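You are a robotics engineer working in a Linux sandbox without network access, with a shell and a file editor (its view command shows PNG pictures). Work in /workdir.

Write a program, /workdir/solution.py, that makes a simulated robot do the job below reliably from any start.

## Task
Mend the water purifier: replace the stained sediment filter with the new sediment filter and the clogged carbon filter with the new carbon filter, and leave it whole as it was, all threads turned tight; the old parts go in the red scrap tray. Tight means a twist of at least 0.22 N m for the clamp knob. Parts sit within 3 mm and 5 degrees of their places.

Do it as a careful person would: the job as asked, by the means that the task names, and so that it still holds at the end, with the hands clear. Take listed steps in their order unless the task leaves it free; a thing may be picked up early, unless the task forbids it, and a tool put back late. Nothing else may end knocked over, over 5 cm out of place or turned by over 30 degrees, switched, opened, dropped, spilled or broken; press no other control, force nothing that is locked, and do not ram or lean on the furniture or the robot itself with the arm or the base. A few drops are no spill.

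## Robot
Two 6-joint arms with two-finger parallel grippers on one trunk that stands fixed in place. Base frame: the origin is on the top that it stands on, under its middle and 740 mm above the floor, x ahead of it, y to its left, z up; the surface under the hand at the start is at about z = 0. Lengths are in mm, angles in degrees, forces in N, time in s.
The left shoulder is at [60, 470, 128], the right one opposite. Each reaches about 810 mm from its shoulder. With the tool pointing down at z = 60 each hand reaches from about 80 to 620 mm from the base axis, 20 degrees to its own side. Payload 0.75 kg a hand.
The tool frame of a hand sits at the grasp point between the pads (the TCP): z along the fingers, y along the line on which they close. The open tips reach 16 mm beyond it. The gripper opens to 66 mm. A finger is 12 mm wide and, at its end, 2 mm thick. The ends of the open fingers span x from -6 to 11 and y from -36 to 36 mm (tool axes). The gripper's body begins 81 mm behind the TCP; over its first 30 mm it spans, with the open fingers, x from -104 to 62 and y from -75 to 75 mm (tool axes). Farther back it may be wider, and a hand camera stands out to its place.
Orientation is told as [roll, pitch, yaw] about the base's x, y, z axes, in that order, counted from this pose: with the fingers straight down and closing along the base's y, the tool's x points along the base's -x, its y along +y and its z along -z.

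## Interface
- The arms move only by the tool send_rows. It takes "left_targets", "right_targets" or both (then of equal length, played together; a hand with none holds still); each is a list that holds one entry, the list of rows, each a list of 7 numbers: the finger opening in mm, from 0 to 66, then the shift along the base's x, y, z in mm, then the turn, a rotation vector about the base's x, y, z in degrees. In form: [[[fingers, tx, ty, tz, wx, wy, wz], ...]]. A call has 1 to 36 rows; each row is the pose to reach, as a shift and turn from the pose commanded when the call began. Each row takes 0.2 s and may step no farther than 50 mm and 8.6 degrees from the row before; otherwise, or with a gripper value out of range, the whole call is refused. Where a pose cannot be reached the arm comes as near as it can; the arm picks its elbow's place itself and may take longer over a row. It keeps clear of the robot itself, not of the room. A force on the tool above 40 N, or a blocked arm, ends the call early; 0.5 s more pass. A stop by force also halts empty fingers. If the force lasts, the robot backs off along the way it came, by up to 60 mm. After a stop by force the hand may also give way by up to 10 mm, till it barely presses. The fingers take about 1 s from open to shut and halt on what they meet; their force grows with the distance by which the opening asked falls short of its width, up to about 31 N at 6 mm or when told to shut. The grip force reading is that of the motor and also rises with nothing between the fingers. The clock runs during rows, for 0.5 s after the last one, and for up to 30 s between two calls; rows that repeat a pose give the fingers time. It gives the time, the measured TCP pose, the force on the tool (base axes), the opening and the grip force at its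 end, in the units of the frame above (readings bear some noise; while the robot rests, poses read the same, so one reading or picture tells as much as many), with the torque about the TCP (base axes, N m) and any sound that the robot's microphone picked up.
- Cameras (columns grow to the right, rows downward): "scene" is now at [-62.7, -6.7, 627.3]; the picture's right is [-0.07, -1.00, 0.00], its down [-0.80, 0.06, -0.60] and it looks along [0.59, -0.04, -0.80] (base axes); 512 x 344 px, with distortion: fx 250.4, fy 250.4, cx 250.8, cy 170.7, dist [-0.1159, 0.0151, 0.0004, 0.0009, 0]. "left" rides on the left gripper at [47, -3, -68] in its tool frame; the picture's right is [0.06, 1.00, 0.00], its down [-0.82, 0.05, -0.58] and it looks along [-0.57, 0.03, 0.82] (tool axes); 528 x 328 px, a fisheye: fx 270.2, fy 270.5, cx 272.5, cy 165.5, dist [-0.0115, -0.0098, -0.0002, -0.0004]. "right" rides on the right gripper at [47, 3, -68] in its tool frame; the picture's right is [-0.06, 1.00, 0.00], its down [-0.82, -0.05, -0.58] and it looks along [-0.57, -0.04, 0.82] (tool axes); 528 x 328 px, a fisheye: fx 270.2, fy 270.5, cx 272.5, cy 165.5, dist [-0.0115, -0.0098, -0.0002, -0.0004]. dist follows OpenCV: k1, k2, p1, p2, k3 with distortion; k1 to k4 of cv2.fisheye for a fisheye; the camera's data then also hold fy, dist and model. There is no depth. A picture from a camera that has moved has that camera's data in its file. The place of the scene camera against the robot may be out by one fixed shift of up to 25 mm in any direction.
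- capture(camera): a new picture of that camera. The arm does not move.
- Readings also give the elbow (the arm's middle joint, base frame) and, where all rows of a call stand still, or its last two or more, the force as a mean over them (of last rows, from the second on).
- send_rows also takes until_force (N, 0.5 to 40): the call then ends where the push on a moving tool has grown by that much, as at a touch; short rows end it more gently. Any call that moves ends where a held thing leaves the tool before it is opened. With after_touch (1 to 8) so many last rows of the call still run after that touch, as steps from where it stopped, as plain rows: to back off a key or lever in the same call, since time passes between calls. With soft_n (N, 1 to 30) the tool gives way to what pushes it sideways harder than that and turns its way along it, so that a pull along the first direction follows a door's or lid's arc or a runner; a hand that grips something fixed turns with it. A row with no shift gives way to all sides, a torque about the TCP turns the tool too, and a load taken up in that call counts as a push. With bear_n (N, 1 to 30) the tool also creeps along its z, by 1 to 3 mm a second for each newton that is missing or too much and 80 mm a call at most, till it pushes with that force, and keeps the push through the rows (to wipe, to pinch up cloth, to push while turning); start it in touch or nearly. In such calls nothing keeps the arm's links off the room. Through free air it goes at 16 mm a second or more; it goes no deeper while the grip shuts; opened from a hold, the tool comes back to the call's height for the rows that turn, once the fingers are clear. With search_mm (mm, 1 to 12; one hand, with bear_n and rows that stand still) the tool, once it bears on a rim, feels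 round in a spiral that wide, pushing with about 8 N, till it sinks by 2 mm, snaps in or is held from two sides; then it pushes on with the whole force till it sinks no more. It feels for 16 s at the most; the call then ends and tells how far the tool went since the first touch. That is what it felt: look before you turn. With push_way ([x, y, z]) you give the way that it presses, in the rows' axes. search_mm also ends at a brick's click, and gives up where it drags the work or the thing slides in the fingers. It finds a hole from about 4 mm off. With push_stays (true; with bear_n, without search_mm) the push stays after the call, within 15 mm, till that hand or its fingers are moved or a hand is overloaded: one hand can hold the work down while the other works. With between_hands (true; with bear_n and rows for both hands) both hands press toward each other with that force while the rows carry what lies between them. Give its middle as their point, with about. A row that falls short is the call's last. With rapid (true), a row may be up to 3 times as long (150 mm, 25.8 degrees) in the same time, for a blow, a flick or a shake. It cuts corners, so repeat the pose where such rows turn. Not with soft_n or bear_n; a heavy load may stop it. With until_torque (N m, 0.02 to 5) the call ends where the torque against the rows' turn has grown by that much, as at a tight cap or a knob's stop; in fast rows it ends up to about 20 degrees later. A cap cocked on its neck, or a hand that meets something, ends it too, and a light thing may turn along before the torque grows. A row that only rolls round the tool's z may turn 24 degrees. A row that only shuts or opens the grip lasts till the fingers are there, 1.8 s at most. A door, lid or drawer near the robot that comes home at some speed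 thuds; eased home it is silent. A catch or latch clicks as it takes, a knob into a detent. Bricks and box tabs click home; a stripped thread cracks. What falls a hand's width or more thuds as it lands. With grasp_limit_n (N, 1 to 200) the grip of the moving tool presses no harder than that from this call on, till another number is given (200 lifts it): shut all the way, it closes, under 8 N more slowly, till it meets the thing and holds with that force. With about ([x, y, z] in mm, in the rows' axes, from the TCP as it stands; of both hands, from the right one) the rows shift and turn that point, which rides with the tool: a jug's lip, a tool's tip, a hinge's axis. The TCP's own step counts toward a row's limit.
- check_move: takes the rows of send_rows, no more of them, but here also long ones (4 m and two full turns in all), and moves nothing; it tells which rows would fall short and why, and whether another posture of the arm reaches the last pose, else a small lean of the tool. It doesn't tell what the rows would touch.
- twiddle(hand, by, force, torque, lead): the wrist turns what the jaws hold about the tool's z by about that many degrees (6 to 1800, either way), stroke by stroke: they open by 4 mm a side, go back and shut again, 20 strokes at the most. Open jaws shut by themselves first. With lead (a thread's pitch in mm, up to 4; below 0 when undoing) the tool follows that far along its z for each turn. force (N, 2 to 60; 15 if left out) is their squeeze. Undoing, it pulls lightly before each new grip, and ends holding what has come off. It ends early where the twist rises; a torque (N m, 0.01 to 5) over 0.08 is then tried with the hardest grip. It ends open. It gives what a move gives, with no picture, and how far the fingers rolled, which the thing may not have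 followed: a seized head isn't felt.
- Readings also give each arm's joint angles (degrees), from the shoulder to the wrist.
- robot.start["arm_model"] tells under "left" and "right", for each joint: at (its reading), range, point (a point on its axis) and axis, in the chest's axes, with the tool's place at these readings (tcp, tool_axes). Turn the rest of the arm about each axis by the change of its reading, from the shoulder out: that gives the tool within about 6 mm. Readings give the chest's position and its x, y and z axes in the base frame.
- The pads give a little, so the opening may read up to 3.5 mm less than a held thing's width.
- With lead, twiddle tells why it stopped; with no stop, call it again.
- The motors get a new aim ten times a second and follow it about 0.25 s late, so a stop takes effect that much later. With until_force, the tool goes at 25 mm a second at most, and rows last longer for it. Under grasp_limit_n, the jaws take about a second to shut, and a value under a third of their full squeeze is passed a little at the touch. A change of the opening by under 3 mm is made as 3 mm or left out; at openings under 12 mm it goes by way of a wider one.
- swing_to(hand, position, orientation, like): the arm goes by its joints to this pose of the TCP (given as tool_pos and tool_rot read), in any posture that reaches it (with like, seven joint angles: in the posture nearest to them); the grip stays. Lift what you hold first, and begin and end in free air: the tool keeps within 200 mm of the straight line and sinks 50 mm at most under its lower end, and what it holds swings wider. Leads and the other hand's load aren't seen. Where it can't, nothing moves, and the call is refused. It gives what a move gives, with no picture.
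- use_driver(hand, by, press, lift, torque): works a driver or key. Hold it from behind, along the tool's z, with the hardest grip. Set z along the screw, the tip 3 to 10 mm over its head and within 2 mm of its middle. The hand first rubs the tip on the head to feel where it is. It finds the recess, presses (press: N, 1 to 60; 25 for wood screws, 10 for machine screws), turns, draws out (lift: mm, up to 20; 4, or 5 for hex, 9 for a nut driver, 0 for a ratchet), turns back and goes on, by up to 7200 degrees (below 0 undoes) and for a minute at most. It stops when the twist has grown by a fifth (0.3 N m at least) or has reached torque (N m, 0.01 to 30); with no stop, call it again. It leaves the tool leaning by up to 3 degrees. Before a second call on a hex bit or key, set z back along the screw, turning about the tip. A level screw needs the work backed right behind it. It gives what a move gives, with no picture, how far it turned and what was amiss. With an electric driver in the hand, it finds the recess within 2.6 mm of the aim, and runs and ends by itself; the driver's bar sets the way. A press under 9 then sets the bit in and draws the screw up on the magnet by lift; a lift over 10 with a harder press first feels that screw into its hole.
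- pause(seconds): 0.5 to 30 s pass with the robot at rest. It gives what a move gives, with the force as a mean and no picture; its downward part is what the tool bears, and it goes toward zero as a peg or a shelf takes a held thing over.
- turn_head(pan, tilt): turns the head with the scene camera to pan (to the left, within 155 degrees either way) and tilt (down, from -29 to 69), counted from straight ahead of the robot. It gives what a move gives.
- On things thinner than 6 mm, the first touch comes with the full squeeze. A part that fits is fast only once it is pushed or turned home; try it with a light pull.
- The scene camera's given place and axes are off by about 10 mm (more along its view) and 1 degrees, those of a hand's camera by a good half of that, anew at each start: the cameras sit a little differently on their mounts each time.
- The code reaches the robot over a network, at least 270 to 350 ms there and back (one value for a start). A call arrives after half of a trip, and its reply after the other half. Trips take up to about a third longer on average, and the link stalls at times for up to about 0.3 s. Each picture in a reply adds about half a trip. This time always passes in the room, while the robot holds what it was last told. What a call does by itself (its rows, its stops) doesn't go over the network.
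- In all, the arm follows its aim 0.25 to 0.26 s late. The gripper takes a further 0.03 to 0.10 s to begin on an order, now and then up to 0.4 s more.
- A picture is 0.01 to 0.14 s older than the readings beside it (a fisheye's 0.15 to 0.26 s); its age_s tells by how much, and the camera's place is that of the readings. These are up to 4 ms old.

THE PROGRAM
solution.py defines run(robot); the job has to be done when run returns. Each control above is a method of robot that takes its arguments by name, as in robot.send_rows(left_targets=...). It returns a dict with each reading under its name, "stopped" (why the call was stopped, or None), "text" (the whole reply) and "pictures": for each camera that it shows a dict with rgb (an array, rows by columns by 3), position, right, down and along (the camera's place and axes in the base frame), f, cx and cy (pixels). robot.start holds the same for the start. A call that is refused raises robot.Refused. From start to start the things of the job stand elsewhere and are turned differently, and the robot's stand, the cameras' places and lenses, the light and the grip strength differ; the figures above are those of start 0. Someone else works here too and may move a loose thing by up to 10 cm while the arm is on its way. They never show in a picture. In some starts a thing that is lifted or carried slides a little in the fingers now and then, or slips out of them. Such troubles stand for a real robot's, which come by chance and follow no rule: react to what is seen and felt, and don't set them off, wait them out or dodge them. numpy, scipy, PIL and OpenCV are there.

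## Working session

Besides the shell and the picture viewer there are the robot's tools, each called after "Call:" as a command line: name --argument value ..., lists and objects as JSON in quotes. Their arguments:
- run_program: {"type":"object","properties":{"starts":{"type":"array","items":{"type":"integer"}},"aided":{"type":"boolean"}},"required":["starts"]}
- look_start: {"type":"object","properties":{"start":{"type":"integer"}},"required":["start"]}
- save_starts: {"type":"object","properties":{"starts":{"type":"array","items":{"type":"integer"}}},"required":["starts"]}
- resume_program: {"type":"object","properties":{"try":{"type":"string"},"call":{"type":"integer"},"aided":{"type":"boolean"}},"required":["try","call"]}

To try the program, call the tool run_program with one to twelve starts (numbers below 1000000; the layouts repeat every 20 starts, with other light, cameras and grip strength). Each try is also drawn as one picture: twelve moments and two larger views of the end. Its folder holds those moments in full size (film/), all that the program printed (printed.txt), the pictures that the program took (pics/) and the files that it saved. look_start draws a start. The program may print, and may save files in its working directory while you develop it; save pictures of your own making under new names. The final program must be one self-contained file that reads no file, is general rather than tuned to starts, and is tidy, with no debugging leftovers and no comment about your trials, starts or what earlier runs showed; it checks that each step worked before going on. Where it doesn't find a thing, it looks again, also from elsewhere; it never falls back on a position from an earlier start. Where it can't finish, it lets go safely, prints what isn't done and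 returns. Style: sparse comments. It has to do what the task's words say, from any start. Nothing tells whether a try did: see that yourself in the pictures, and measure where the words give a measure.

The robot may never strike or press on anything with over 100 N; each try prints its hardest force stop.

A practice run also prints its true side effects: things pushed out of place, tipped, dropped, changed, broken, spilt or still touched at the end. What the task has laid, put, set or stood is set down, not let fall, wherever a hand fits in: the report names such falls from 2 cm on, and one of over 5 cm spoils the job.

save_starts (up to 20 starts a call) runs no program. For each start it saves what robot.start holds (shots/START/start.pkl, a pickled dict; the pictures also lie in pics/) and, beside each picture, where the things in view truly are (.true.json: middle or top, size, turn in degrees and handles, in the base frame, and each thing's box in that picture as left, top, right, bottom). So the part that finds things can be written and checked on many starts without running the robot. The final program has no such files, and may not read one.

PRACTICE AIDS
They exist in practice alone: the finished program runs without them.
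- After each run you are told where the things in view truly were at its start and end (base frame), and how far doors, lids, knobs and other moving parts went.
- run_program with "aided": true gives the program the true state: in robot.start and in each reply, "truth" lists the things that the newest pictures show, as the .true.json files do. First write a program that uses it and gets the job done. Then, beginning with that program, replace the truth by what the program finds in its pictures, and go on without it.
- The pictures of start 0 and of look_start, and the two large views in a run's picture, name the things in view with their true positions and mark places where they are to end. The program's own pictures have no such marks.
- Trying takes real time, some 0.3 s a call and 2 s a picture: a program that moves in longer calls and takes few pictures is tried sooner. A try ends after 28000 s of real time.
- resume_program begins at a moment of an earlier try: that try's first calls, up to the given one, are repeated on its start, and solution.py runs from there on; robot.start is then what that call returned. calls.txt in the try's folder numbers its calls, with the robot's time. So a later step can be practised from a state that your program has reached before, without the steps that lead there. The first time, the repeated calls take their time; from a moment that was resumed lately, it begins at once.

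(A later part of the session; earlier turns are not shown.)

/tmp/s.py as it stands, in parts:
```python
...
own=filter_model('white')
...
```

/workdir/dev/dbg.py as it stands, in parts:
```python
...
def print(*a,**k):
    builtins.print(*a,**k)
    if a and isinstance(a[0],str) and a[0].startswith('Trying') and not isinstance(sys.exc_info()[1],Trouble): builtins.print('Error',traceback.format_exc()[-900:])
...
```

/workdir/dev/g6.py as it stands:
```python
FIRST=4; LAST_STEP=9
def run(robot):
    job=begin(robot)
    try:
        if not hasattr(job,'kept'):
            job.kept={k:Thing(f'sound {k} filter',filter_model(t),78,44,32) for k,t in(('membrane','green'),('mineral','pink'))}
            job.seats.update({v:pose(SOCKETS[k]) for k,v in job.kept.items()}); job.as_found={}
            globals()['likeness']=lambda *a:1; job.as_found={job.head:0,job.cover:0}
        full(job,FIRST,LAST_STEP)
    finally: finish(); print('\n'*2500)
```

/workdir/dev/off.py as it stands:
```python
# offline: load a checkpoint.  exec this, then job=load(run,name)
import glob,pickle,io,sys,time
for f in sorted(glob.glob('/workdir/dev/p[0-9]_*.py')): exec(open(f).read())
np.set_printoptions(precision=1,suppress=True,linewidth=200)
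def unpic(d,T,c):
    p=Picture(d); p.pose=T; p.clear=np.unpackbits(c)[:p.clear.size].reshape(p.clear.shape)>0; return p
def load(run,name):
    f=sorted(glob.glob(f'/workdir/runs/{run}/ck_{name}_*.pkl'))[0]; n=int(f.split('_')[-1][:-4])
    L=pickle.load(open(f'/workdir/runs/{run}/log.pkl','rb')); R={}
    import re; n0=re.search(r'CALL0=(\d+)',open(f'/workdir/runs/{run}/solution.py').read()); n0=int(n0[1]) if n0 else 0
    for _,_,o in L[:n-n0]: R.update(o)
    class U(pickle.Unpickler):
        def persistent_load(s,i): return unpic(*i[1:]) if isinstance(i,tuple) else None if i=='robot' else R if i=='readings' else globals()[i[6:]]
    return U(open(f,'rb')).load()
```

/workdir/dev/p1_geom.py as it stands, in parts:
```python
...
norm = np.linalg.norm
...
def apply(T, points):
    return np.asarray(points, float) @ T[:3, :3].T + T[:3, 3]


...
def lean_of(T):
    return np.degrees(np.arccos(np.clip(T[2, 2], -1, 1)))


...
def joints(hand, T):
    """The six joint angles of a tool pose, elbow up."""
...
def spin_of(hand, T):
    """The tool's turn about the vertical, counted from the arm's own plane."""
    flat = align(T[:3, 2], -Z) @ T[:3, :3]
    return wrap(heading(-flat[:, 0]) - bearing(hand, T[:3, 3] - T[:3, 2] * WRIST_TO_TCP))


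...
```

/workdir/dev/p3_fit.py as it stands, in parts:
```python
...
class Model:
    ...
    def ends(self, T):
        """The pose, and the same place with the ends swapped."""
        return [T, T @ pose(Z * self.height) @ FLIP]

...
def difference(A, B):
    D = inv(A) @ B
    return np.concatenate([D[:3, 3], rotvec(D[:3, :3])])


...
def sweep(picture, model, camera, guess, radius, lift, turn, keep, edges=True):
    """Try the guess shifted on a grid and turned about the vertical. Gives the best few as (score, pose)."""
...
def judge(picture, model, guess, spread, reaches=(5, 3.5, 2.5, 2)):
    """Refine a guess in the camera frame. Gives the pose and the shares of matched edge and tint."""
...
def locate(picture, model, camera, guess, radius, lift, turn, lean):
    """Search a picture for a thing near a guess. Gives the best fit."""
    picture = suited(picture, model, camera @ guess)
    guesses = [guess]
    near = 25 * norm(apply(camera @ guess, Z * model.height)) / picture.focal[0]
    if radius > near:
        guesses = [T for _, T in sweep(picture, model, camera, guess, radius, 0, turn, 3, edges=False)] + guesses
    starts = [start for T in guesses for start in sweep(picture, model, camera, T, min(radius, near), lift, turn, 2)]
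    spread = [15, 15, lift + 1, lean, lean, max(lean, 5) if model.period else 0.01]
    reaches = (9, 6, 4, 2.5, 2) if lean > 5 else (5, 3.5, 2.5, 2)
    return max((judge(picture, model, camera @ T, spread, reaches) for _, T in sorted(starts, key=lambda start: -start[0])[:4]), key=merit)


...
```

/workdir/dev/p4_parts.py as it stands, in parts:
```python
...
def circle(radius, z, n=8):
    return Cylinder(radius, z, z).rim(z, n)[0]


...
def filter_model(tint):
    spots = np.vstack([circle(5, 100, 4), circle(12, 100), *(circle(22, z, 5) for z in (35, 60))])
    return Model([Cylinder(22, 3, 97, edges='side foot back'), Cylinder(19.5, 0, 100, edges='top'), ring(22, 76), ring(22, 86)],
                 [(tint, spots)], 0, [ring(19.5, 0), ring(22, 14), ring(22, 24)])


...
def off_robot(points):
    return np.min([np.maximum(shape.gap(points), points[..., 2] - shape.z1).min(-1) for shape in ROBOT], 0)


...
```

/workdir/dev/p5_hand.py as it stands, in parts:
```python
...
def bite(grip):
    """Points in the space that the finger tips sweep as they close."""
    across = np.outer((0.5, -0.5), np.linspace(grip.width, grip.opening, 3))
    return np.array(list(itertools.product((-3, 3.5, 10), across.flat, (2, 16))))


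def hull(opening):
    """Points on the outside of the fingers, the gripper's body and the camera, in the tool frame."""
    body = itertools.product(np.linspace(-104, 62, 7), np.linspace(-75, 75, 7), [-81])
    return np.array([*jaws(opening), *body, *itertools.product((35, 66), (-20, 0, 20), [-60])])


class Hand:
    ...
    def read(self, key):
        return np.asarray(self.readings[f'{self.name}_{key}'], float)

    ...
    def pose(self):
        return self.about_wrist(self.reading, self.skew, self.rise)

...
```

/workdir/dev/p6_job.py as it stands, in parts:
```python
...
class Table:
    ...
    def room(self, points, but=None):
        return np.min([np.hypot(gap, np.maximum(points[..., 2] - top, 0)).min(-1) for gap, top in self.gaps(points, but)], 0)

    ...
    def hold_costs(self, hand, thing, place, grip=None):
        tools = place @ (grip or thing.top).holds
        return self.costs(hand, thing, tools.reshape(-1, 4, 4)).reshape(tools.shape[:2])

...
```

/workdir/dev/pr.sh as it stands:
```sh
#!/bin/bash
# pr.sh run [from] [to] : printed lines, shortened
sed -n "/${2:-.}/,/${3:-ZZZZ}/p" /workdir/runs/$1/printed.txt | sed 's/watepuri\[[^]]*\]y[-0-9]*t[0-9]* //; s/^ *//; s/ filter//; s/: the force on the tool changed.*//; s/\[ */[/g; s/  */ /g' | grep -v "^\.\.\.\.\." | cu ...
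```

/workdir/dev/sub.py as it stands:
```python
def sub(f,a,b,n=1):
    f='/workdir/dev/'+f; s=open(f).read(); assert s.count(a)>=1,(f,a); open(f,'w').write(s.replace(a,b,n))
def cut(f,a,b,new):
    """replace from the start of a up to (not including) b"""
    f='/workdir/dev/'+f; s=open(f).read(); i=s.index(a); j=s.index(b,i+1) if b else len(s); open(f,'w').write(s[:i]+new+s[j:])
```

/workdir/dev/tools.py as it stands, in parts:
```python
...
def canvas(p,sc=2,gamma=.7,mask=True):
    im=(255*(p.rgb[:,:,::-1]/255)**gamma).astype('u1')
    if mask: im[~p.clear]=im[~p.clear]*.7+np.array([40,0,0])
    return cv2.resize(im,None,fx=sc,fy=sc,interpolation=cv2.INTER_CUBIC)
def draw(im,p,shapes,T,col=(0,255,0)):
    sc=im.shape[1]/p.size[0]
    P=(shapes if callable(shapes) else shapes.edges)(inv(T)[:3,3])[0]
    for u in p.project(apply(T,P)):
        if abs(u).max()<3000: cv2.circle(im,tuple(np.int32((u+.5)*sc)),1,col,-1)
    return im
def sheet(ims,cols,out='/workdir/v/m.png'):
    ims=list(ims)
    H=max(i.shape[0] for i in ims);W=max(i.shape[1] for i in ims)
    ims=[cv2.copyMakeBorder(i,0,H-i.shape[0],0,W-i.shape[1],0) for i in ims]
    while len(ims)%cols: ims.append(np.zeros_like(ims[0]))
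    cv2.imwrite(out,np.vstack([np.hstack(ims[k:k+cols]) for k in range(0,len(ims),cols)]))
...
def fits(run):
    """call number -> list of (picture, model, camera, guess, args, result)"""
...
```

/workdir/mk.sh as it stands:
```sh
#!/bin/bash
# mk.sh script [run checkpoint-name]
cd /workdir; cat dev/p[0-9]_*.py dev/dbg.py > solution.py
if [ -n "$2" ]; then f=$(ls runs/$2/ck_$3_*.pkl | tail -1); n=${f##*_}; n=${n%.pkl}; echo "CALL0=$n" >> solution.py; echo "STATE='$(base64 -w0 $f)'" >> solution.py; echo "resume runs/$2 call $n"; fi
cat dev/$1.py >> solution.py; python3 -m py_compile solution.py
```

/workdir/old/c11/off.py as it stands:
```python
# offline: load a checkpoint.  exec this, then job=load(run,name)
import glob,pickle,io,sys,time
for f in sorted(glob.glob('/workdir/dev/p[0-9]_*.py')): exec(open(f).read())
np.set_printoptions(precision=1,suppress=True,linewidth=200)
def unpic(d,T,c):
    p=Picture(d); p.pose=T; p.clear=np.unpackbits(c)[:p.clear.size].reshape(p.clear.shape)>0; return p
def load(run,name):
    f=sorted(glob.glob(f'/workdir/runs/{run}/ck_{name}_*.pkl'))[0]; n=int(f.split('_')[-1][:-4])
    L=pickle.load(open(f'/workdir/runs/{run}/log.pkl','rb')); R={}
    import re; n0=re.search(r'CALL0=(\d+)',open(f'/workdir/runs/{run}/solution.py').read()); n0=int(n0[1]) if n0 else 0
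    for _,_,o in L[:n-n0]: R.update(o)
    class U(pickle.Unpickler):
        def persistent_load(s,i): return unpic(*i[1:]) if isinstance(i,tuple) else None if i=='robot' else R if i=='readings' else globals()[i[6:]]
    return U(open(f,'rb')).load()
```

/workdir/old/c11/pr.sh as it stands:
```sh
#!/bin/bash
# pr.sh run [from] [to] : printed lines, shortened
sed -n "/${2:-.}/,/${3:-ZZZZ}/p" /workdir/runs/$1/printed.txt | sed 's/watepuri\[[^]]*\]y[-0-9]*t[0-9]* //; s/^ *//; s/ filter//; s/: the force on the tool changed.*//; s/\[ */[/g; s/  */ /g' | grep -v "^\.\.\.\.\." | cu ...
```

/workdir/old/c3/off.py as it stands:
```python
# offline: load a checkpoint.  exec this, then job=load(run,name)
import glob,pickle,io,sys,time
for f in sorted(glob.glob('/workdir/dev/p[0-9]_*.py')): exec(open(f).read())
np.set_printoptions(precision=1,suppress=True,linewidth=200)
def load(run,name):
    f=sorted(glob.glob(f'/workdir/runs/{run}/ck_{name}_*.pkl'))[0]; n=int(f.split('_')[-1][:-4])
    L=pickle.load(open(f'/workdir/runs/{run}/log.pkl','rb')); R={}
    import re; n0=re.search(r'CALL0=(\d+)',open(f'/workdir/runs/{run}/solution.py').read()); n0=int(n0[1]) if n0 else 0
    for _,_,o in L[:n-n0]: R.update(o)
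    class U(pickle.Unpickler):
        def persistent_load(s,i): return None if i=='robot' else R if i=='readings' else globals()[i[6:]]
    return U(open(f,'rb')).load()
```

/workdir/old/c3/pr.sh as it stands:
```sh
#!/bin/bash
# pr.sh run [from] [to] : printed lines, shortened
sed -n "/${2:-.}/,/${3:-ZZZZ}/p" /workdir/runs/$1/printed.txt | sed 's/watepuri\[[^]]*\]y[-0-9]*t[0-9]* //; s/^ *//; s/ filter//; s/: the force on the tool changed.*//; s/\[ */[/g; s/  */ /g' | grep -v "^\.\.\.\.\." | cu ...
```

View /workdir/v/m.png

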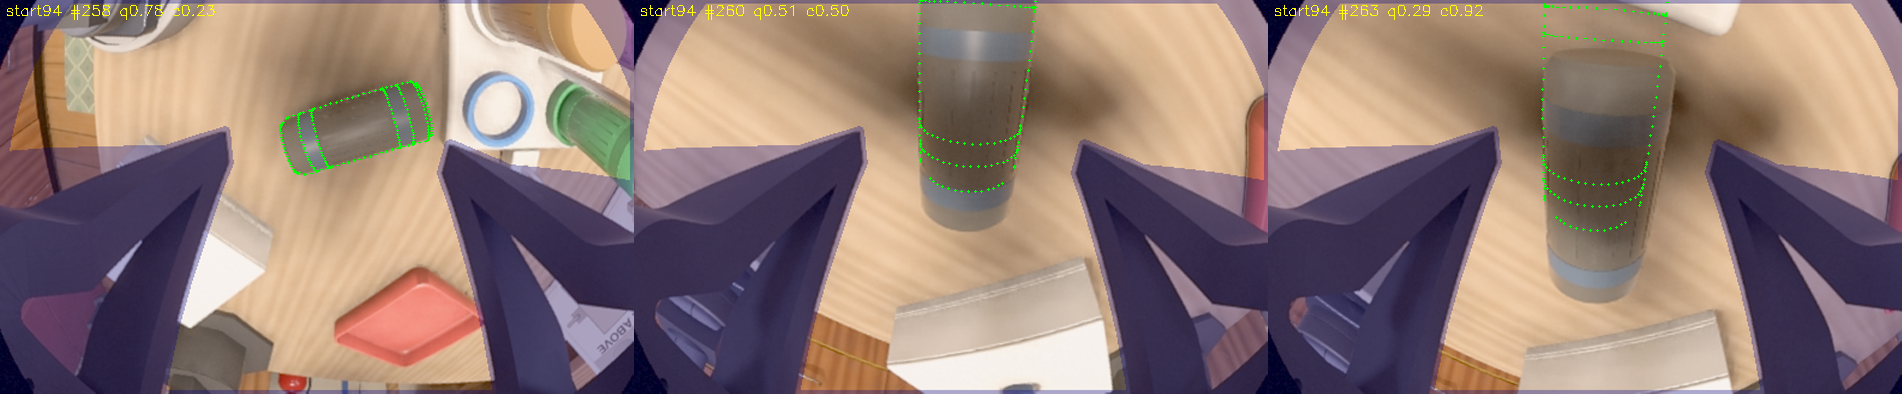

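```bash
cd /workdir; cat dev/dbg.py; cat dev/ov.py; cat dev/tools.py | head -50
```

```text
# ---- practice scaffolding
import pickle,base64,sys,io,time
np.set_printoptions(precision=1,suppress=True,linewidth=200)
FITS=[]
class Spy:
    def __init__(s,r,n0=0):
        s.r=r; s.start=r.start; s.Refused=r.Refused; s.log=[]; s.n0=n0; s.truth={t['name']:t for t in r.start.get('truth',[])}; s.last=dict(r.start)
    def __getattr__(s,n):
        if n.startswith('__'): raise AttributeError(n)
        f=getattr(s.r,n)
        def g(**k):
            drop=n=='send_rows' and dropping(k)
            o=f(**k); s.last.update(o)
            if drop:
                s.log.append((n,k,o)); k={drop:[[[0.]*7]*3]}; o=f(**k); s.last.update(o)
            if n=='capture': s.truth={t['name']:t for t in o.get('truth',[])}
            s.log.append((n,k,o))
            if o.get('stopped'): print('      STOP',s.n,o['stopped'][:110])
            for w in ('thud','click','crack'):
                if w in o.get('text',''): print('      SOUND',s.n,[l for l in o['text'].split('\n') if w in l])
            return o
        return g
    @property
    def n(s): return s.n0+len(s.log)
    def tr(s,*names):
        return ' '.join(f"{n.split()[0][:4]}{n.split()[1][:4]}{[int(v) for v in t['centre']]}y{t.get('yaw') or 0:.0f}t{t.get('tilt')}" for n,t in s.truth.items() if any(k in n for k in names) and 'centre' in t)
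PLAN={}; SPY=None; DROPS={}; JOB=[]
def dropping(k):
    key=next(x for x in k if 'targets' in x); h=JOB[0].hands[key.split('_')[0]]
    if not h.held or not DROPS.get(h.held.name) or len(k)>1: return
    rows=np.array(k[key][0]); run=np.cumsum(norm(np.diff(rows[:,1:4],axis=0,prepend=0),axis=1)); D=DROPS[h.held.name]
    if run[-1]<D[0]: D[0]-=run[-1]; return
    i=int(np.argmax(run>=D.pop(0))); rows=np.vstack([rows,[rows[-1]]*3])[:min(i+3,36)]; rows[i:,0]=66; k[key]=[rows.tolist()]; print('   DROP',h.held.name); return key
def show(h,tag=''):
    T=h.pose
    print('   ',tag,'#%d t%.0f'%(SPY.n,h.readings['time_s']),h.name,T[:3,3],'z',T[:3,2]*57.3,'q6',h.read('joint angles')[6],'F',h.read('contact_force'),'Tz %.2f'%h.read('torque')[2],'w',h.width)
_locate=locate
LAST=[0,0]
def locate(picture,model,camera,guess,*a):
    t=time.time(); o=_locate(picture,model,camera,guess,*a); LAST[:]=o[1],o[2],time.time()-t
    FITS.append((SPY.n,picture.rgb.astype('u1'),np.packbits(picture.clear),{k:getattr(picture,k) for k in('focal','centre','dist','fisheye','pose','size')},[(type(x).__name__,vars(x)) for x in model.shapes],model.spots,model.period,camera,guess,a,tuple(o)))
    return o
_look=Hand.look
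def look(h,thing,*a,**k):
    G=thing.pose; ok=_look(h,thing,*a,**k); W=thing.pose
    key={'purifier':['cover','head','knob'] if len(thing.parts)>2 else ['head','knob','water']}.get(thing.name,[thing.name])
    print(f"      look #{SPY.n} {h.name[0]} {thing.name} {'ok' if ok else 'FAIL'} q{LAST[0]:.2f} c{LAST[1]:.2f} {LAST[2]:.1f}s",*((apply(W,thing.own.middle),'l%.0f'%lean_of(W),'d',difference(G,W)) if thing.astray else (W[:2,3],'y%.1f'%yaw_of(W),'d',W[:2,3]-G[:2,3],'skew',rotvec(h.skew)[:2],'rise %.1f'%h.rise)),SPY.tr(*key))
    return ok
Hand.look=look
_inspect=Hand.inspect
def inspect(h,*a,**k):
    ok=_inspect(h,*a,**k); W=h.pose@h.grasp
    print(f"      inspect #{SPY.n} {h.held.name} {'ok' if ok else 'FAIL'}",h.grasp[:3,3],'axis',h.grasp[:2,2]*57.3,'at',W[:3,3],'y%.1f'%yaw_of(W),SPY.tr(h.held.name))
    return ok
Hand.inspect=inspect
_spot=Table.spot
def spot(j,p,thing,*a,**k):
    o=_spot(j,p,thing,*a,**k); print(f"      spot #{SPY.n} {thing.name} {'FAIL' if o is None else 'ok'} q{LAST[0]:.2f} c{LAST[1]:.2f} {LAST[2]:.1f}s",thing.pose[:3,3],'y%.0f'%yaw_of(thing.pose),SPY.tr(thing.name)); return o
Table.spot=spot
_send=Hand.send
def send(h,*a,**k):
    th=h.held
    try: return _send(h,*a,**k)
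    except Trouble:
        print('SLIP',SPY.n,th.name,'at',th.pose[:3,3],'t=%.0f'%SPY.last['time_s'],(SPY.log[-1][2]['stopped'] or '')[:60],'w',h.width); raise
Hand.send=send
_search=Table.search
def search(j,th):
    t=time.time()
    try: _search(j,th)
    finally: print('   SEARCH #%d %.0fs'%(SPY.n,time.time()-t),th.name,apply(th.pose,th.own.middle),'lean %.0f'%lean_of(th.pose),SPY.tr(th.name))
Table.search=search
_add=Search.add
def add(s,p,cam,place,r,lift):
    t=time.time(); _add(s,p,cam,place,r,lift); th=s.thing
    pickle.dump((p.data,p.pose,np.packbits(p.clear),cam,place,r,lift,s.lost,th.name),open('hunt_%d_%d.pkl'%(SPY.n,len(s.views)),'wb'))
    cv2.imwrite('hunt_%d.png'%SPY.n,np.where(p.clear[...,None],p.rgb,p.rgb*.4)[...,::-1].astype('u1'))
    print('      hunt #%d %.0fs'%(SPY.n,time.time()-t),'at',place.round(),' | '.join('%.2f/%.2f/%.1f %s l%.0f'%(c,b,d,apply(T,th.own.middle).round(),lean_of(T)) for T,c,b,d in s.leads[:3]),SPY.tr(th.name))
Search.add=add
def _traced(name):
    f=getattr(Job,name)
    def g(j,h,*a,**k):
        o=f(j,h,*a,**k); show(h,name+(' %.1f'%o if isinstance(o,float) else '')); return o
    setattr(Job,name,g)
for _n in ('close_in','seize','bear','lift','carry'): _traced(_n)
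_guide=Job.guide
def guide(j,h,v,*a):
    G=inv(j.purifier.pose)@h.pose@h.grasp; _guide(j,h,v,*a); T=inv(j.purifier.pose)@h.pose@h.grasp; q=0; s=j.seats[h.held]; t={n.split()[-1]:v for n,v in SPY.truth.items()}; tr=''
    if 'purifier' in t and h.held.name.split()[-1] in t:
        P=t['purifier']; L=t[h.held.name.split()[-1]]; c=np.array(P['centre'])-rot(Z*P['yaw'])@[28,0,0]
        tr=((rot(-Z*P['yaw'])@(np.array(L['centre'])-c))[:2],L['centre'][2]-s[2,3]-(39 if h.held is j.cover else 16.5),'y%.0f t%d'%(wrap(L['yaw']-P['yaw']),L['tilt']))
    print('      guide #%d q%.2f'%(SPY.n,q),'guess',(G-s)[:3,3],'seen',(T-s)[:3,3],'y%.1f'%wrap(yaw_of(T)-yaw_of(s)),'lean',T[:2,2]*57.3,'true',*tr)
Job.guide=guide
_likeness=likeness
def likeness(a,b,m,T):
    c=_likeness(a,b,m,T); print('      CHECK #%d'%SPY.n,'head' if m is HEAD else 'cover','%.3f'%c,SPY.tr('head' if m is HEAD else 'cover'))
    pickle.dump((a.data,a.pose,b.data,b.pose,m is HEAD,T),open('check_%d.pkl'%SPY.n,'wb')); return c
import traceback,builtins
def print(*a,**k):
    builtins.print(*a,**k)
    if a and isinstance(a[0],str) and a[0].startswith('Trying') and not isinstance(sys.exc_info()[1],Trouble): builtins.print('Error',traceback.format_exc()[-900:])
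_choose=Table.choose
def choose(j,h,thing,goal):
    t=time.time(); c,g,H=_choose(j,h,thing,goal); T=j.pose_of(thing)@H
    print('      choose',h.name,thing.name,'cost %.0f spin %.0f lean %.0f %.1fs'%(c,spin_of(h.name,T),180-lean_of(T),time.time()-t)); return c,g,H
Table.choose=choose
_pinit=Picture.__init__
def pinit(p,d): _pinit(p,d); p.data=d
Picture.__init__=pinit
def unpic(d,T,c):
    p=Picture(d); p.pose=T; p.clear=np.unpackbits(c)[:p.clear.size].reshape(p.clear.shape)>0; return p
class _P(pickle.Pickler):
    def persistent_id(s,o):
        if isinstance(o,Spy): return 'robot'
        if o is SPY.readings: return 'readings'
        if isinstance(o,type) and o.__name__ in ('Job','Hand','Thing','Grip','Model','Box','Cylinder','Picture'): return 'class '+o.__name__
        if isinstance(o,Picture): return ('pic',o.data,o.pose,np.packbits(o.clear))
        if isinstance(o,Model):
            for k,v in globals().items():
                if v is o: return 'class '+k
class _U(pickle.Unpickler):
    def persistent_load(s,i): return unpic(*i[1:]) if isinstance(i,tuple) else SPY if i=='robot' else SPY.readings if i=='readings' else globals()[i[6:]]
def checkpoint(job,name):
    with open(f'ck_{name}_{SPY.n}.pkl','wb') as f: _P(f).dump(job)
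    print(f'== {name} done at call {SPY.n}, t={SPY.last["time_s"]:.0f}')
def begin(robot):
    global SPY
    if 'STATES' in globals(): globals()['CALL0'],globals()['STATE']=STATES[min(STATES,key=lambda t:abs(t-robot.start['time_s']))]
    SPY=Spy(robot,globals().get('CALL0',0))
    if 'STATE' in globals():
        SPY.readings=dict(robot.start); JOB.append(_U(io.BytesIO(base64.b64decode(STATE))).load()); return JOB[0]
    job=Job(SPY); JOB.append(job); SPY.readings=job.hands['left'].readings; return job
def finish():
    pickle.dump([(n,k,{a:b for a,b in o.items() if a!='pictures' or KEEP or k.get('camera')=='scene'}) for n,k,o in SPY.log],open('log.pkl','wb')); pickle.dump(FITS,open('fits.pkl','wb'))
KEEP=False
_recover=Job.recover
def recover(j):
    checkpoint(j,'trouble'); _recover(j); checkpoint(j,'recovered')
Job.recover=recover
def full(job,first=0,last=99):
    try:
        for i,s in enumerate(job.steps()):
            if i<first or i>last: continue
            DROPS.clear()
            if i in PLAN: DROPS[PLAN[i][0]]=[PLAN[i][1]]; print('PLAN',i,PLAN[i])
            if not job.attempt(*s): print('GAVE UP',s[0]); break
            checkpoint(job,'s%d'%i)
        else: print('ALL DONE')
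        job.leave()
    finally: finish(); print('.'*2500)
def renew(job):
    class R:
        start={}
    H=Hand; globals()['Hand']=lambda *a:None; new=Job(R); globals()['Hand']=H
    for a,b in zip([job.cover,job.head,job.knob,*job.old.values(),*job.new.values()],[new.cover,new.head,new.knob,*new.old.values(),*new.new.values()]):
        for h in job.hands.values():
            if h.grip is a.top: h.grip=b.top
            elif h.grip and h.grip is vars(a).get('under',vars(a).get('fallen')): h.grip=b.fallen
        for k in 'own contact depth leans top fallen'.split(): setattr(a,k,getattr(b,k))
    for th in (job.purifier,job.scrap,job.spares): th.own.squat=False
    for th in (job.purifier,job.scrap,job.spares,*job.seats): th.missed=getattr(th,'missed',[])
# ov.py cols scale run:call ...
exec(open('/workdir/dev/tools.py').read())
ims=[];C={}
for a in sys.argv[3:]:
    r,ns=a.split(':')
    F=C.setdefault(r,None) or fits(r); C[r]=F
    for n in ns.split(','):
        p,m,cam,g,args,o=F[int(n)][-1]
        im=draw(canvas(p,float(sys.argv[2]),.55),p,m,o[0]); cv2.putText(im,f'{r[4:]} #{n} q{o[1]:.2f} c{o[2]:.2f}',(5,15),0,.5,(0,255,255),1); ims.append(im)
sheet(ims,int(sys.argv[1]))
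import glob,pickle,json,sys,time,os
for f in sorted(glob.glob('/workdir/dev/p[0-4]_*.py')): exec(open(f).read())
np.set_printoptions(precision=2,suppress=True,linewidth=200)
def toolpose(o,h): return pose(o[h+'_tool_pos'],Rotation.from_euler('xyz',o[h+'_tool_rot'],degrees=True).as_matrix()@DOWN)
def canvas(p,sc=2,gamma=.7,mask=True):
    im=(255*(p.rgb[:,:,::-1]/255)**gamma).astype('u1')
    if mask: im[~p.clear]=im[~p.clear]*.7+np.array([40,0,0])
    return cv2.resize(im,None,fx=sc,fy=sc,interpolation=cv2.INTER_CUBIC)
def draw(im,p,shapes,T,col=(0,255,0)):
    sc=im.shape[1]/p.size[0]
    P=(shapes if callable(shapes) else shapes.edges)(inv(T)[:3,3])[0]
    for u in p.project(apply(T,P)):
        if abs(u).max()<3000: cv2.circle(im,tuple(np.int32((u+.5)*sc)),1,col,-1)
    return im
def sheet(ims,cols,out='/workdir/v/m.png'):
    ims=list(ims)
    H=max(i.shape[0] for i in ims);W=max(i.shape[1] for i in ims)
    ims=[cv2.copyMakeBorder(i,0,H-i.shape[0],0,W-i.shape[1],0) for i in ims]
    while len(ims)%cols: ims.append(np.zeros_like(ims[0]))
    cv2.imwrite(out,np.vstack([np.hstack(ims[k:k+cols]) for k in range(0,len(ims),cols)]))
def shots(run):
    last={}
    for nm,k,o in pickle.load(open(f'/workdir/runs/{run}/log.pkl','rb')):
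        last.update({a:b for a,b in o.items() if a!='pictures'})
        if nm=='capture': yield k['camera'],o['pictures'][k['camera']],dict(last)
def mount(start,h):
    s=pickle.load(open(f'/workdir/shots/{start}/start.pkl','rb')); p=Picture(s['pictures'][h]); N=inv(p.pose)@toolpose(s,h)
    return find_fingers(p,N,66.)+(N,)
def tune(build,x0,views,steps=(2,1,.5,.25),spread=(15,15,15,5,5,5),fixed=()):
    """views: [picture,T]; coordinate search on model sizes"""
    x=dict(x0)
    def cost(x,upd=False):
        m=build(**x);s=0
        for v in views:
            T,q,n=refine(v[0],m.edges,v[1],v[1],spread,reaches=(4,2.5))
            s+=q
            if upd: v[1]=T
        return s/len(views)
    best=cost(x,True)
    for st in steps:
        for rep in range(2):
            ch=False
            for k in x:
                if k in fixed: continue
                for sg in (1,-1):
                    while True:
                        y={**x,k:x[k]+sg*st}; c=cost(y)
                        if c>best+1e-4: x=y;best=max(c,cost(x,True));ch=True
                        else: break
            if not ch: break
```

```bash
cd /workdir; sed -n 50,80p dev/tools.py; cat > /tmp/a1.py <<'E'
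exec(open('/workdir/dev/tools.py').read())
F=fits('078_start94')
ims=[]
for n in (260,263):
    p,m,cam,g,args,o=F[n][-1]
    print(args, o[1:], difference(cam@g,o[0]))
    ims.append(draw(canvas(p,1.2,.55),p,m,cam@g))
    for dz in range(-30,31,5):
        f=judge(p,m,cam@g@pose(Z*dz),[15,15,9,8,8,.01],(9,6,4,2.5,2)); print(dz,difference(cam@g,f.pose),'%.2f %.2f'%f[1:])
    print([(round(s,2),difference(g,T)[:3]) for s,T in sweep(p,m,cam,g,min(args[0],25*norm(apply(cam@g,Z*100))/270),args[1],args[2],6)])
sheet(ims,2)
E
python3 /tmp/a1.py
```

```text
            if not ch: break
        print(st,x,round(best,4))
    return x
def fits(run):
    """call number -> list of (picture, model, camera, guess, args, result)"""
    out={}
    for n,rgb,clear,at,shapes,spots,period,camera,guess,a,o in pickle.load(open(f'/workdir/runs/{run}/fits.pkl','rb')):
        p=Picture.__new__(Picture); p.__dict__.update(at); p.rgb=rgb.astype('f4'); p.smooth=cv2.GaussianBlur(p.rgb,(0,0),.8)
        p.clear=np.unpackbits(clear)[:rgb.shape[0]*rgb.shape[1]].reshape(rgb.shape[:2])>0
        S=[]
        for c,v in shapes:
            s=globals()[c].__new__(globals()[c]); s.__dict__.update(v); S.append(s)
        out.setdefault(n,[]).append((p,Model(S,spots,period),camera,guess,a,o))
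    return out
(18, 8, 5, 8) (np.float64(0.5124152691020443), np.float64(0.5)) [  1.04  -1.22 -18.5   -0.19   1.79  -0.84]
-30 [ -0.07  -1.83 -26.9   -1.     0.86   0.  ] 0.43 0.55
-25 [  2.04  -0.82 -19.52   0.35  -0.08   0.  ] 0.53 0.50
-20 [  1.34  -1.23 -18.46  -0.18   1.58   0.  ] 0.51 0.50
-15 [  2.25  -0.98 -10.98  -0.05  -2.15  -0.  ] 0.45 0.50
-10 [ 1.28 -1.11 -8.21  0.05 -0.46  0.  ] 0.56 0.25
-5 [ 1.09 -1.15 -8.24 -0.26 -0.63 -0.  ] 0.57 0.25
0 [-0.74 -0.95  1.23 -0.22  0.67 -0.  ] 0.75 0.08
5 [-0.68 -0.95  1.25 -0.23  0.64 -0.  ] 0.75 0.08
10 [ 4.84 -1.46 13.45 -0.64 -2.69 -0.  ] 0.47 0.00
15 [ 2.87 -1.31 15.76 -0.42  0.9   0.  ] 0.42 0.00
20 [-1.17 -0.88 21.96 -0.31  1.18  0.  ] 0.38 0.50
25 [-2.5  -0.86 24.29 -0.2   4.68  0.  ] 0.39 0.50
30 [-0.81 -0.76 31.51 -0.18  1.84  0.  ] 0.27 0.34
[(np.float64(0.52), array([-0.98, -2.89, -9.03])), (np.float64(0.5), array([  2.49,  -3.99, -18.95])), (np.float64(0.41), array([-1.25,  0.04, 16.03])), (np.float64(0.39), array([-0.4 , -0.89,  1.33])), (np.float64(0.23), array([ -3.61, -12.54,   0.31]))]
(18, 8, 5, 8) (np.float64(0.2907444421670092), np.float64(0.9198014736175537)) [13.78 -2.68 -9.72  0.19 -1.13  0.97]
-30 [  0.64   0.36 -31.84   0.5   -3.4    0.  ] 0.44 0.67
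-25 [ -2.89   0.48 -23.74   0.85   0.85  -0.  ] 0.40 0.50
-20 [ -2.7    0.01 -18.99   0.29  -0.29  -0.  ] 0.37 0.50
-15 [ -4.23   0.11 -13.82   0.54   1.77   0.  ] 0.37 0.26
-10 [-2.15  0.18 -9.13  0.52 -0.3   0.  ] 0.38 0.25
-5 [-3.03  0.06 -5.36  0.41  0.48  0.  ] 0.36 0.25
0 [-3.76 -0.04  0.36  0.32  1.13  0.  ] 0.42 0.50
5 [-4.09 -0.06  3.97  0.36  1.8  -0.  ] 0.34 0.50
10 [-2.42 -0.14  9.45  0.1  -1.16 -0.  ] 0.41 0.00
15 [-5.7  -0.12 13.75  0.42  4.07 -0.  ] 0.38 0.04
20 [-2.19 -0.18 19.83  0.04 -1.26 -0.  ] 0.66 0.13
25 [-4.15 -0.17 22.02  0.26  1.91 -0.  ] 0.44 0.15
30 [-3.74 -0.25 29.74 -0.09 -0.25  0.  ] 0.51 0.20
[(np.float64(0.63), array([ 10.91,  -2.9 , -11.35])), (np.float64(0.53), array([-0.48, -0.83,  1.19])), (np.float64(0.47), array([ 3.79,  0.04, 11.34])), (np.float64(0.4), array([ -4.27,  -0.87, -10.15])), (np.float64(0.34), array([-6.59,  0.2 , 15.11])), (np.float64(0.23), array([10.04, -7.98, -2.11]))]
```

View /workdir/v/m.png

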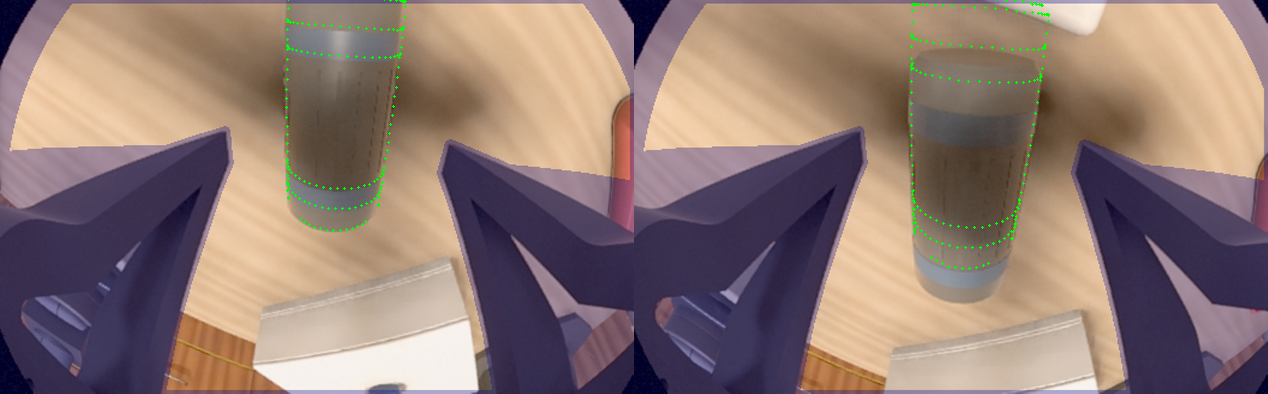

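```bash
cd /workdir; cat > /tmp/e.py <<'E'
exec(open('/workdir/dev/sub.py').read())
sub('p3_fit.py',"""    return max((judge(picture, model, camera @ T, spread, reaches) for _, T in sorted(starts, key=lambda start: -start[0])[:4]), key=merit)""",
"""    starts = [T for _, T in sorted(starts, key=lambda start: -start[0])[:4]]
    return max((judge(picture, model, camera @ T, spread, reaches) for T in (*starts, guess)), key=merit)""")
sub('p4_parts.py',"circle(12, 100), *(circle","circle(12, 100), circle(12, 0), *(circle")
E
python3 /tmp/e.py; ls runs/078_start93/ck_*; W=170 dev/pr.sh 078_start93 | tail -40
```

```text
runs/078_start93/ck_loop_233.pkl
runs/078_start93/ck_loop_338.pkl
runs/078_start93/ck_loop_411.pkl
runs/078_start93/ck_loop_518.pkl
runs/078_start93/ck_loop_591.pkl
runs/078_start93/ck_recovered_191.pkl
runs/078_start93/ck_recovered_296.pkl
runs/078_start93/ck_recovered_390.pkl
runs/078_start93/ck_recovered_465.pkl
runs/078_start93/ck_recovered_568.pkl
runs/078_start93/ck_s0_13.pkl
runs/078_start93/ck_s1_34.pkl
runs/078_start93/ck_s2_101.pkl
runs/078_start93/ck_s3_123.pkl
runs/078_start93/ck_s4_128.pkl
runs/078_start93/ck_trouble_145.pkl
runs/078_start93/ck_trouble_251.pkl
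runs/078_start93/ck_trouble_355.pkl
runs/078_start93/ck_trouble_429.pkl
runs/078_start93/ck_trouble_533.pkl
runs/078_start93/ck_trouble_609.pkl
runs/078_start93/ck_trouble_620.pkl
runs/078_start93/ck_trouble_630.pkl
runs/078_start93/ck_trouble_640.pkl
runs/078_start93/ck_trouble_650.pkl
```

```bash
cd /workdir; W=190 dev/pr.sh 078_start93 | grep -v '^$' | tail -60 | head -34; cat > /tmp/t7.py <<'E'
exec(open('/workdir/dev/off.py').read())
def loadn(f):
    class U(pickle.Unpickler):
        def persistent_load(s,i): return unpic(*i[1:]) if isinstance(i,tuple) else None if i=='robot' else {} if i=='readings' else globals()[i[6:]]
    return U(open(f,'rb')).load()
job=loadn('/workdir/runs/078_start93/ck_trouble_620.pkl'); th=job.old['carbon']; print(th.pose, job.purifier.pose)
for P in th.own.ends(th.pose):
  for h in job.hands.values():
    c=job.hold_costs(h,th,P,th.fallen); print(h.name,c.min(1).round(),c.argmin(1))
    T=P@th.fallen.holds[np.unravel_index(c.argmin(),c.shape)]
    pts=apply(T,hull(64))
    print(job.room(pts,th),off_robot(pts),job.room(apply(T,bite(th.top)),th),spin_of(h.name,T),180-lean_of(T),joints(h.name,T))
E
python3 /tmp/t7.py; ls runs/078_start93/hunt_6*.png
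```

```text
choose left clogged carbon cost 77 spin -36 lean 50 0.6s
choose left clogged carbon cost 90 spin 156 lean 0 0.1s
choose left clogged carbon cost 288 spin -10 lean 40 1.0s
choose left clogged carbon cost 67 spin -24 lean 0 0.1s
choose right clogged carbon cost 72 spin -8 lean 38 1.1s
choose right clogged carbon cost 66 spin -11 lean 0 0.0s
choose right clogged carbon cost 86 spin -20 lean 52 0.6s
choose right clogged carbon cost 96 spin 165 lean 10 0.0s
look #630 r clogged carbon ok q0.77 c1.00 0.7s [114.3 -47.7 22.1] l90 d [-0.3 -0.4 0.2 0.3 0.2 -0. ] clogcarb[108, -47, 22]y-15t90
choose right clogged carbon cost 66 spin -11 lean 0 0.1s
Trying to drop: the right hand has no way to take the clogged carbon.
== trouble done at call 630, t=2030
hunt #633 36s at [114. -48. 44.] 0.65/0.00/0.0 [114. -46. 29.] l91 | 0.44/0.00/0.0 [108. -43. 37.] l61 | 0.40/0.00/0.0 [106. -45. 48.] l53 clogcarb[108, -47, 22]y-15t90
hunt #633 44s at [114. -48. 44.] 1.29/0.00/0.0 [114. -46. 29.] l92 | 0.84/0.00/0.0 [106. -35. 54.] l57 | 0.81/0.00/0.0 [106. -45. 49.] l53 clogcarb[108, -47, 22]y-15t90
hunt #636 15s at [114. -46. 53.] 1.84/0.55/0.0 [114. -48. 22.] l90 | 1.07/0.31/0.1 [148. -14. 65.] l58 | 0.99/0.27/0.0 [130. -32. 44.] l25 clogcarb[108, -47, 22]y-15t90
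SEARCH #636 102s clogged carbon [114. -47.6 22. ] lean 90 clogcarb[108, -47, 22]y-15t90
choose left clogged carbon cost 77 spin -37 lean 50 0.6s
choose left clogged carbon cost 90 spin 156 lean 0 0.0s
choose left clogged carbon cost 283 spin -10 lean 40 0.6s
choose left clogged carbon cost 67 spin -25 lean 0 0.0s
choose right clogged carbon cost 72 spin -8 lean 38 0.6s
choose right clogged carbon cost 66 spin -11 lean 0 0.1s
choose right clogged carbon cost 84 spin -20 lean 52 0.7s
choose right clogged carbon cost 96 spin 164 lean 10 0.0s
look #640 r clogged carbon ok q0.76 c1.00 0.6s [113.8 -47.5 22.2] l90 d [0.1 0.2 0. -0. -0.2 -0. ] clogcarb[108, -47, 22]y-15t90
choose right clogged carbon cost 66 spin -11 lean 0 0.0s
Trying to drop: the right hand has no way to take the clogged carbon.
== trouble done at call 640, t=2094
hunt #643 33s at [114. -47. 44.] 0.64/0.00/0.0 [114. -46. 29.] l92 | 0.41/0.00/0.0 [106. -42. 44.] l60 | 0.39/0.00/0.0 [106. -45. 48.] l53 clogcarb[108, -47, 22]y-15t90
hunt #643 37s at [114. -47. 44.] 1.26/0.00/0.0 [114. -46. 30.] l92 | 0.86/0.00/0.0 [108. -42. 40.] l61 | 0.80/0.00/0.0 [102. -43. 58.] l52 clogcarb[108, -47, 22]y-15t90
hunt #646 13s at [114. -46. 54.] 1.77/0.51/0.0 [114. -48. 22.] l90 | 1.60/0.51/0.0 [114. -48. 22.] l90 | 1.19/0.25/0.0 [117. -53. 52.] l61 clogcarb[108, -47, 22]y-15t90
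SEARCH #646 91s clogged carbon [113.9 -47.5 22.1] lean 90 clogcarb[108, -47, 22]y-15t90
choose left clogged carbon cost 77 spin -37 lean 50 0.6s
choose left clogged carbon cost 90 spin 156 lean 0 0.0s
[[ -0.   -1.    0.3  98.2]
 [ -0.    0.3   1.  -95. ]
 [ -1.    0.   -0.   22.3]
 [  0.    0.    0.    1. ]] [[ -0.7   0.7   0.  221.4]
 [ -0.7  -0.7   0.   25.8]
 [  0.    0.    1.   -0. ]
 [  0.    0.    0.    1. ]]
left [405. 247.  95.  90.  93.  96. 129.] [3 3 4 4 4 4 4]
0.0 16.172222050313266 0.0 156.17268911989152 0.2024851359136619 [ -84.3   39.7   67.    -0.1   73.2 -156.1]
right [350. 198.  70.  66.  70.  73. 107.] [3 3 4 4 4 4 4]
0.0 16.172222050313266 0.0 -10.94519095808883 0.2024851359136619 [82.9 20.9 99.6  0.1 59.7 10.9]
left [110.  76.  71.  67.  71. 219. 379.] [4 4 4 4 4 2 2]
0.0 15.992621365279618 0.0 -24.322008591558728 0.2024851359136619 [-83.8  37.5  70.9  -0.1  71.4  24.4]
right [137. 104. 142.  99.  96. 244. 403.] [4 1 3 0 4 2 2]
0.0 0.8247854864844015 0.0 164.6196009522393 9.944494898822029 [  87.3   24.3   94.6  -10.6   64.3 -159.7]
runs/078_start93/hunt_613.png
runs/078_start93/hunt_616.png
runs/078_start93/hunt_623.png
runs/078_start93/hunt_626.png
runs/078_start93/hunt_633.png
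runs/078_start93/hunt_636.png
runs/078_start93/hunt_643.png
runs/078_start93/hunt_646.png
runs/078_start93/hunt_653.png
runs/078_start93/hunt_656.png
```

View /workdir/runs/078_start93/hunt_636.png

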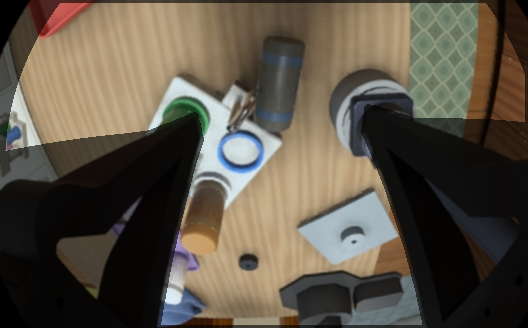

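```bash
cd /workdir; cat dev/g4.py; cat dev/sum.sh; (echo "ONLY=[]; LAST_STEP=99; FIRST=0"; cat dev/g4.py) > dev/g6.py; ./mk.sh g6
```

```text
def run(robot):
    job=begin(robot); rng=np.random.default_rng(int(robot.start['pictures']['scene']['rgb'].sum()))
    names={1:'cover',2:'clamp knob',3:'filter head',5:'stained sediment filter',6:'new sediment filter',7:'clogged carbon filter',8:'new carbon filter',9:'filter head',10:'clamp knob',12:'cover'}
    for i,n in names.items():
        if i in globals().get('ONLY',names): PLAN[i]=(n,round(rng.uniform(30,160)))
    full(job,globals().get('FIRST',0),globals().get('LAST_STEP',99))
#!/bin/bash
for r in /workdir/runs/$1_*; do echo "--- $(basename $r)"; grep -aE "^(SLIP|Trying|GAVE|ALL DONE|   SEARCH|Traceback|[A-Za-z]*Error|== recovered|Not done|The purifier)|STOP.*limit|STOP.*block" $r/printed.txt | sed 's/ filter//g; s/\[ */[/g; s/  */ /g; s/ done at call//; s/slipped out of the fingers/slipped/' | grep -v "slipped\.$" | cut -c1-150; done
```

Call:
run_program --starts '[95,96,97,98,99,103,104,105,106,107]' --aided true

```text
start 95: the program ran to its end; ended at 1318 s after 461 calls; force stops 0; side effects: none; picture: runs/079_start95/film.png
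truly, at the start (base frame, mm): water purifier middle [329.0, 0.0, 83.0], turned -116.0 degrees; new sediment filter middle [395.0, 278.0, 54.0], turned -104.0 degrees; new carbon filter middle [378.0, 208.0, 54.0], turned -104.0 degrees; membrane filter middle [359.0, -26.0, 76.0], turned -116.0 degrees; purifier cover middle [341.0, 25.0, 164.0], turned -116.0 degrees; stained sediment filter middle [324.0, 76.0, 76.0], turned -116.0 degrees; clogged carbon filter middle [291.0, 8.0, 76.0], turned -116.0 degrees; scrap top [382.0, -377.0, 4.0], turned -83.0 degrees; purple spares tray middle [386.0, 243.0, 7.0], turned -104.0 degrees; purifier leaflet middle [597.0, -116.0, 133.0], turned -85.0 degrees; red scrap tray middle [382.0, -377.0, 15.0], turned -83.0 degrees; blue shorts middle [511.0, 478.0, 34.0], its own corners (two of the hem, then the upper outer ends) [[521.0, 524.0, 1.0], [392.0, 515.0, 1.0], [393.0, 410.0, 6.0], [541.0, 385.0, 2.0]], the middle of its top edge [435.0, 458.0, 1.0], 18% lying open
truly, at the end (base frame, mm): water purifier middle [329.0, 0.0, 83.0], turned -116.0 degrees; new sediment filter middle [324.0, 76.0, 76.0], turned -114.0 degrees; new carbon filter middle [291.0, 8.0, 76.0], turned -125.0 degrees; membrane filter middle [358.0, -26.0, 76.0], turned -117.0 degrees; filter head middle [342.0, 25.0, 135.0], turned -117.0 degrees; purifier cover middle [341.0, 26.0, 164.0], turned -117.0 degrees; clamp knob middle [341.0, 25.0, 162.0], turned 121.0 degrees; stained sediment filter middle [407.0, -340.0, 54.0], turned -175.0 degrees; clogged carbon filter middle [360.0, -409.0, 54.0], turned -172.0 degrees; scrap top [382.0, -377.0, 4.0], turned -83.0 degrees; red scrap tray middle [382.0, -377.0, 15.0], turned -83.0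 degrees; purple spares tray middle [386.0, 243.0, 7.0], turned -104.0 degrees; blue shorts middle [511.0, 478.0, 34.0], its own corners (two of the hem, then the upper outer ends) [[521.0, 524.0, 1.0], [392.0, 515.0, 1.0], [393.0, 410.0, 6.0], [541.0, 385.0, 2.0]], the middle of its top edge [435.0, 458.0, 1.0], 18% lying open
......................................................................................................................................................................................................................................................................................................................................................................................................................................................................................................................................................................................................................................................................................................................................................................................................................................................................................................................................................................................................................................................................................................................................................................................................................................................................................................................................................................................................................................................................................................................................................................................................................................................................................................................................................................................................................................................................................................................................................................................................................................................................................................................................................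.............................................................................................................................................................................................................................................................................................................................................................................................................................................

start 96: the program ran to its end; ended at 1076 s after 393 calls; force stops 0; side effects: none; picture: runs/079_start96/film.png
truly, at the start (base frame, mm): water purifier middle [344.0, 50.0, 83.0], turned -100.0 degrees; new sediment filter middle [325.0, 331.0, 54.0], turned 121.0 degrees; new carbon filter middle [328.0, 254.0, 54.0], turned -108.0 degrees; membrane filter middle [379.0, 33.0, 76.0], turned -100.0 degrees; purifier cover middle [349.0, 77.0, 164.0], turned -100.0 degrees; stained sediment filter middle [318.0, 121.0, 76.0], turned -100.0 degrees; clogged carbon filter middle [304.0, 47.0, 76.0], turned -100.0 degrees; scrap top [317.0, -307.0, 4.0], turned -104.0 degrees; purple spares tray middle [340.0, 288.0, 7.0], turned -108.0 degrees; red scrap tray middle [317.0, -307.0, 15.0], turned -104.0 degrees; purifier leaflet middle [569.0, -23.0, 133.0], turned -88.0 degrees
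truly, at the end (base frame, mm): water purifier middle [344.0, 50.0, 83.0], turned -100.0 degrees; new sediment filter middle [318.0, 121.0, 76.0], turned 112.0 degrees; new carbon filter middle [305.0, 46.0, 76.0], turned -117.0 degrees; purifier cover middle [348.0, 78.0, 164.0], turned -101.0 degrees; stained sediment filter middle [358.0, -288.0, 54.0], turned -160.0 degrees; clogged carbon filter middle [286.0, -328.0, 54.0], turned -150.0 degrees; scrap top [317.0, -307.0, 4.0], turned -104.0 degrees; red scrap tray middle [317.0, -307.0, 15.0], turned -104.0 degrees; purple spares tray middle [340.0, 288.0, 7.0], turned -108.0 degrees; blue shorts middle [461.0, 528.0, 34.0], its own corners (two of the hem, then the upper outer ends) [[471.0, 574.0, 1.0], [342.0, 565.0, 1.0], [343.0, 461.0, 6.0], [491.0, 435.0, 2.0]], the middle of its top edge [385.0, 508.0, 1.0], 18% lying open
........................................................................................................................................................................................................................................................................................................................................................................................................................................................................................................................................................................................................................................................................................................................................................................................................................................................................................................................................................................................................................................................................................................................................................................................................................................................................................................................................................................................................................................................................................................................................................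...........................................................................................................................................................................................................................................................................................................................................................................................................................................................................................................................................................................................................................................................................................................................................................................................................................................................................................................................................................................................................................................

start 97: the program ran to its end; ended at 1123 s after 410 calls; force stops 0; side effects: none; picture: runs/079_start97/film.png
truly, at the start (base frame, mm): water purifier middle [301.0, -95.0, 83.0], turned -90.0 degrees; new sediment filter middle [331.0, 284.0, 54.0], turned -81.0 degrees; new carbon filter middle [342.0, 213.0, 54.0], turned -81.0 degrees; membrane filter middle [339.0, -105.0, 76.0], turned -90.0 degrees; mineral filter middle [340.0, -29.0, 76.0], turned -90.0 degrees; purifier cover middle [301.0, -67.0, 164.0], turned -90.0 degrees; stained sediment filter middle [264.0, -29.0, 76.0], turned -90.0 degrees; clogged carbon filter middle [263.0, -105.0, 76.0], turned -90.0 degrees; scrap top [348.0, -320.0, 4.0], turned -97.0 degrees; blue shorts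 middle [461.0, 478.0, 34.0], its own corners (two of the hem, then the upper outer ends) [[471.0, 524.0, 1.0], [342.0, 515.0, 1.0], [343.0, 410.0, 6.0], [491.0, 385.0, 2.0]], the middle of its top edge [385.0, 458.0, 1.0], 18% lying open; red scrap tray middle [348.0, -320.0, 15.0], turned -97.0 degrees; purifier leaflet middle [554.0, -107.0, 133.0], turned -90.0 degrees; purple spares tray middle [337.0, 248.0, 7.0], turned -81.0 degrees
truly, at the end (base frame, mm): water purifier middle [301.0, -94.0, 83.0], turned -90.0 degrees; new sediment filter middle [264.0, -29.0, 76.0], turned -90.0 degrees; new carbon filter middle [263.0, -105.0, 76.0], turned -121.0 degrees; membrane filter middle [339.0, -105.0, 76.0], turned -90.0 degrees; mineral filter middle [340.0, -30.0, 76.0], turned -90.0 degrees; filter head middle [301.0, -67.0, 135.0], turned -90.0 degrees; purifier cover middle [300.0, -67.0, 164.0], turned -91.0 degrees; clamp knob middle [302.0, -67.0, 162.0], turned 172.0 degrees; stained sediment filter middle [382.0, -295.0, 54.0], turned 156.0 degrees; clogged carbon filter middle [323.0, -341.0, 54.0], turned -161.0 degrees; scrap top [348.0, -320.0, 4.0], turned -97.0 degrees; red scrap tray middle [348.0, -320.0, 15.0], turned -97.0 degrees; purple spares tray middle [337.0, 248.0, 7.0], turned -81.0 degrees; blue shorts middle [461.0, 478.0, 34.0], its own corners (two of the hem, then the upper outer ends) [[471.0, 524.0, 1.0], [342.0, 515.0, 1.0], [343.0, 410.0, 6.0], [491.0, 385.0, 2.0]], the middle of its top edge [385.0, 458.0, 1.0], 18% lying open
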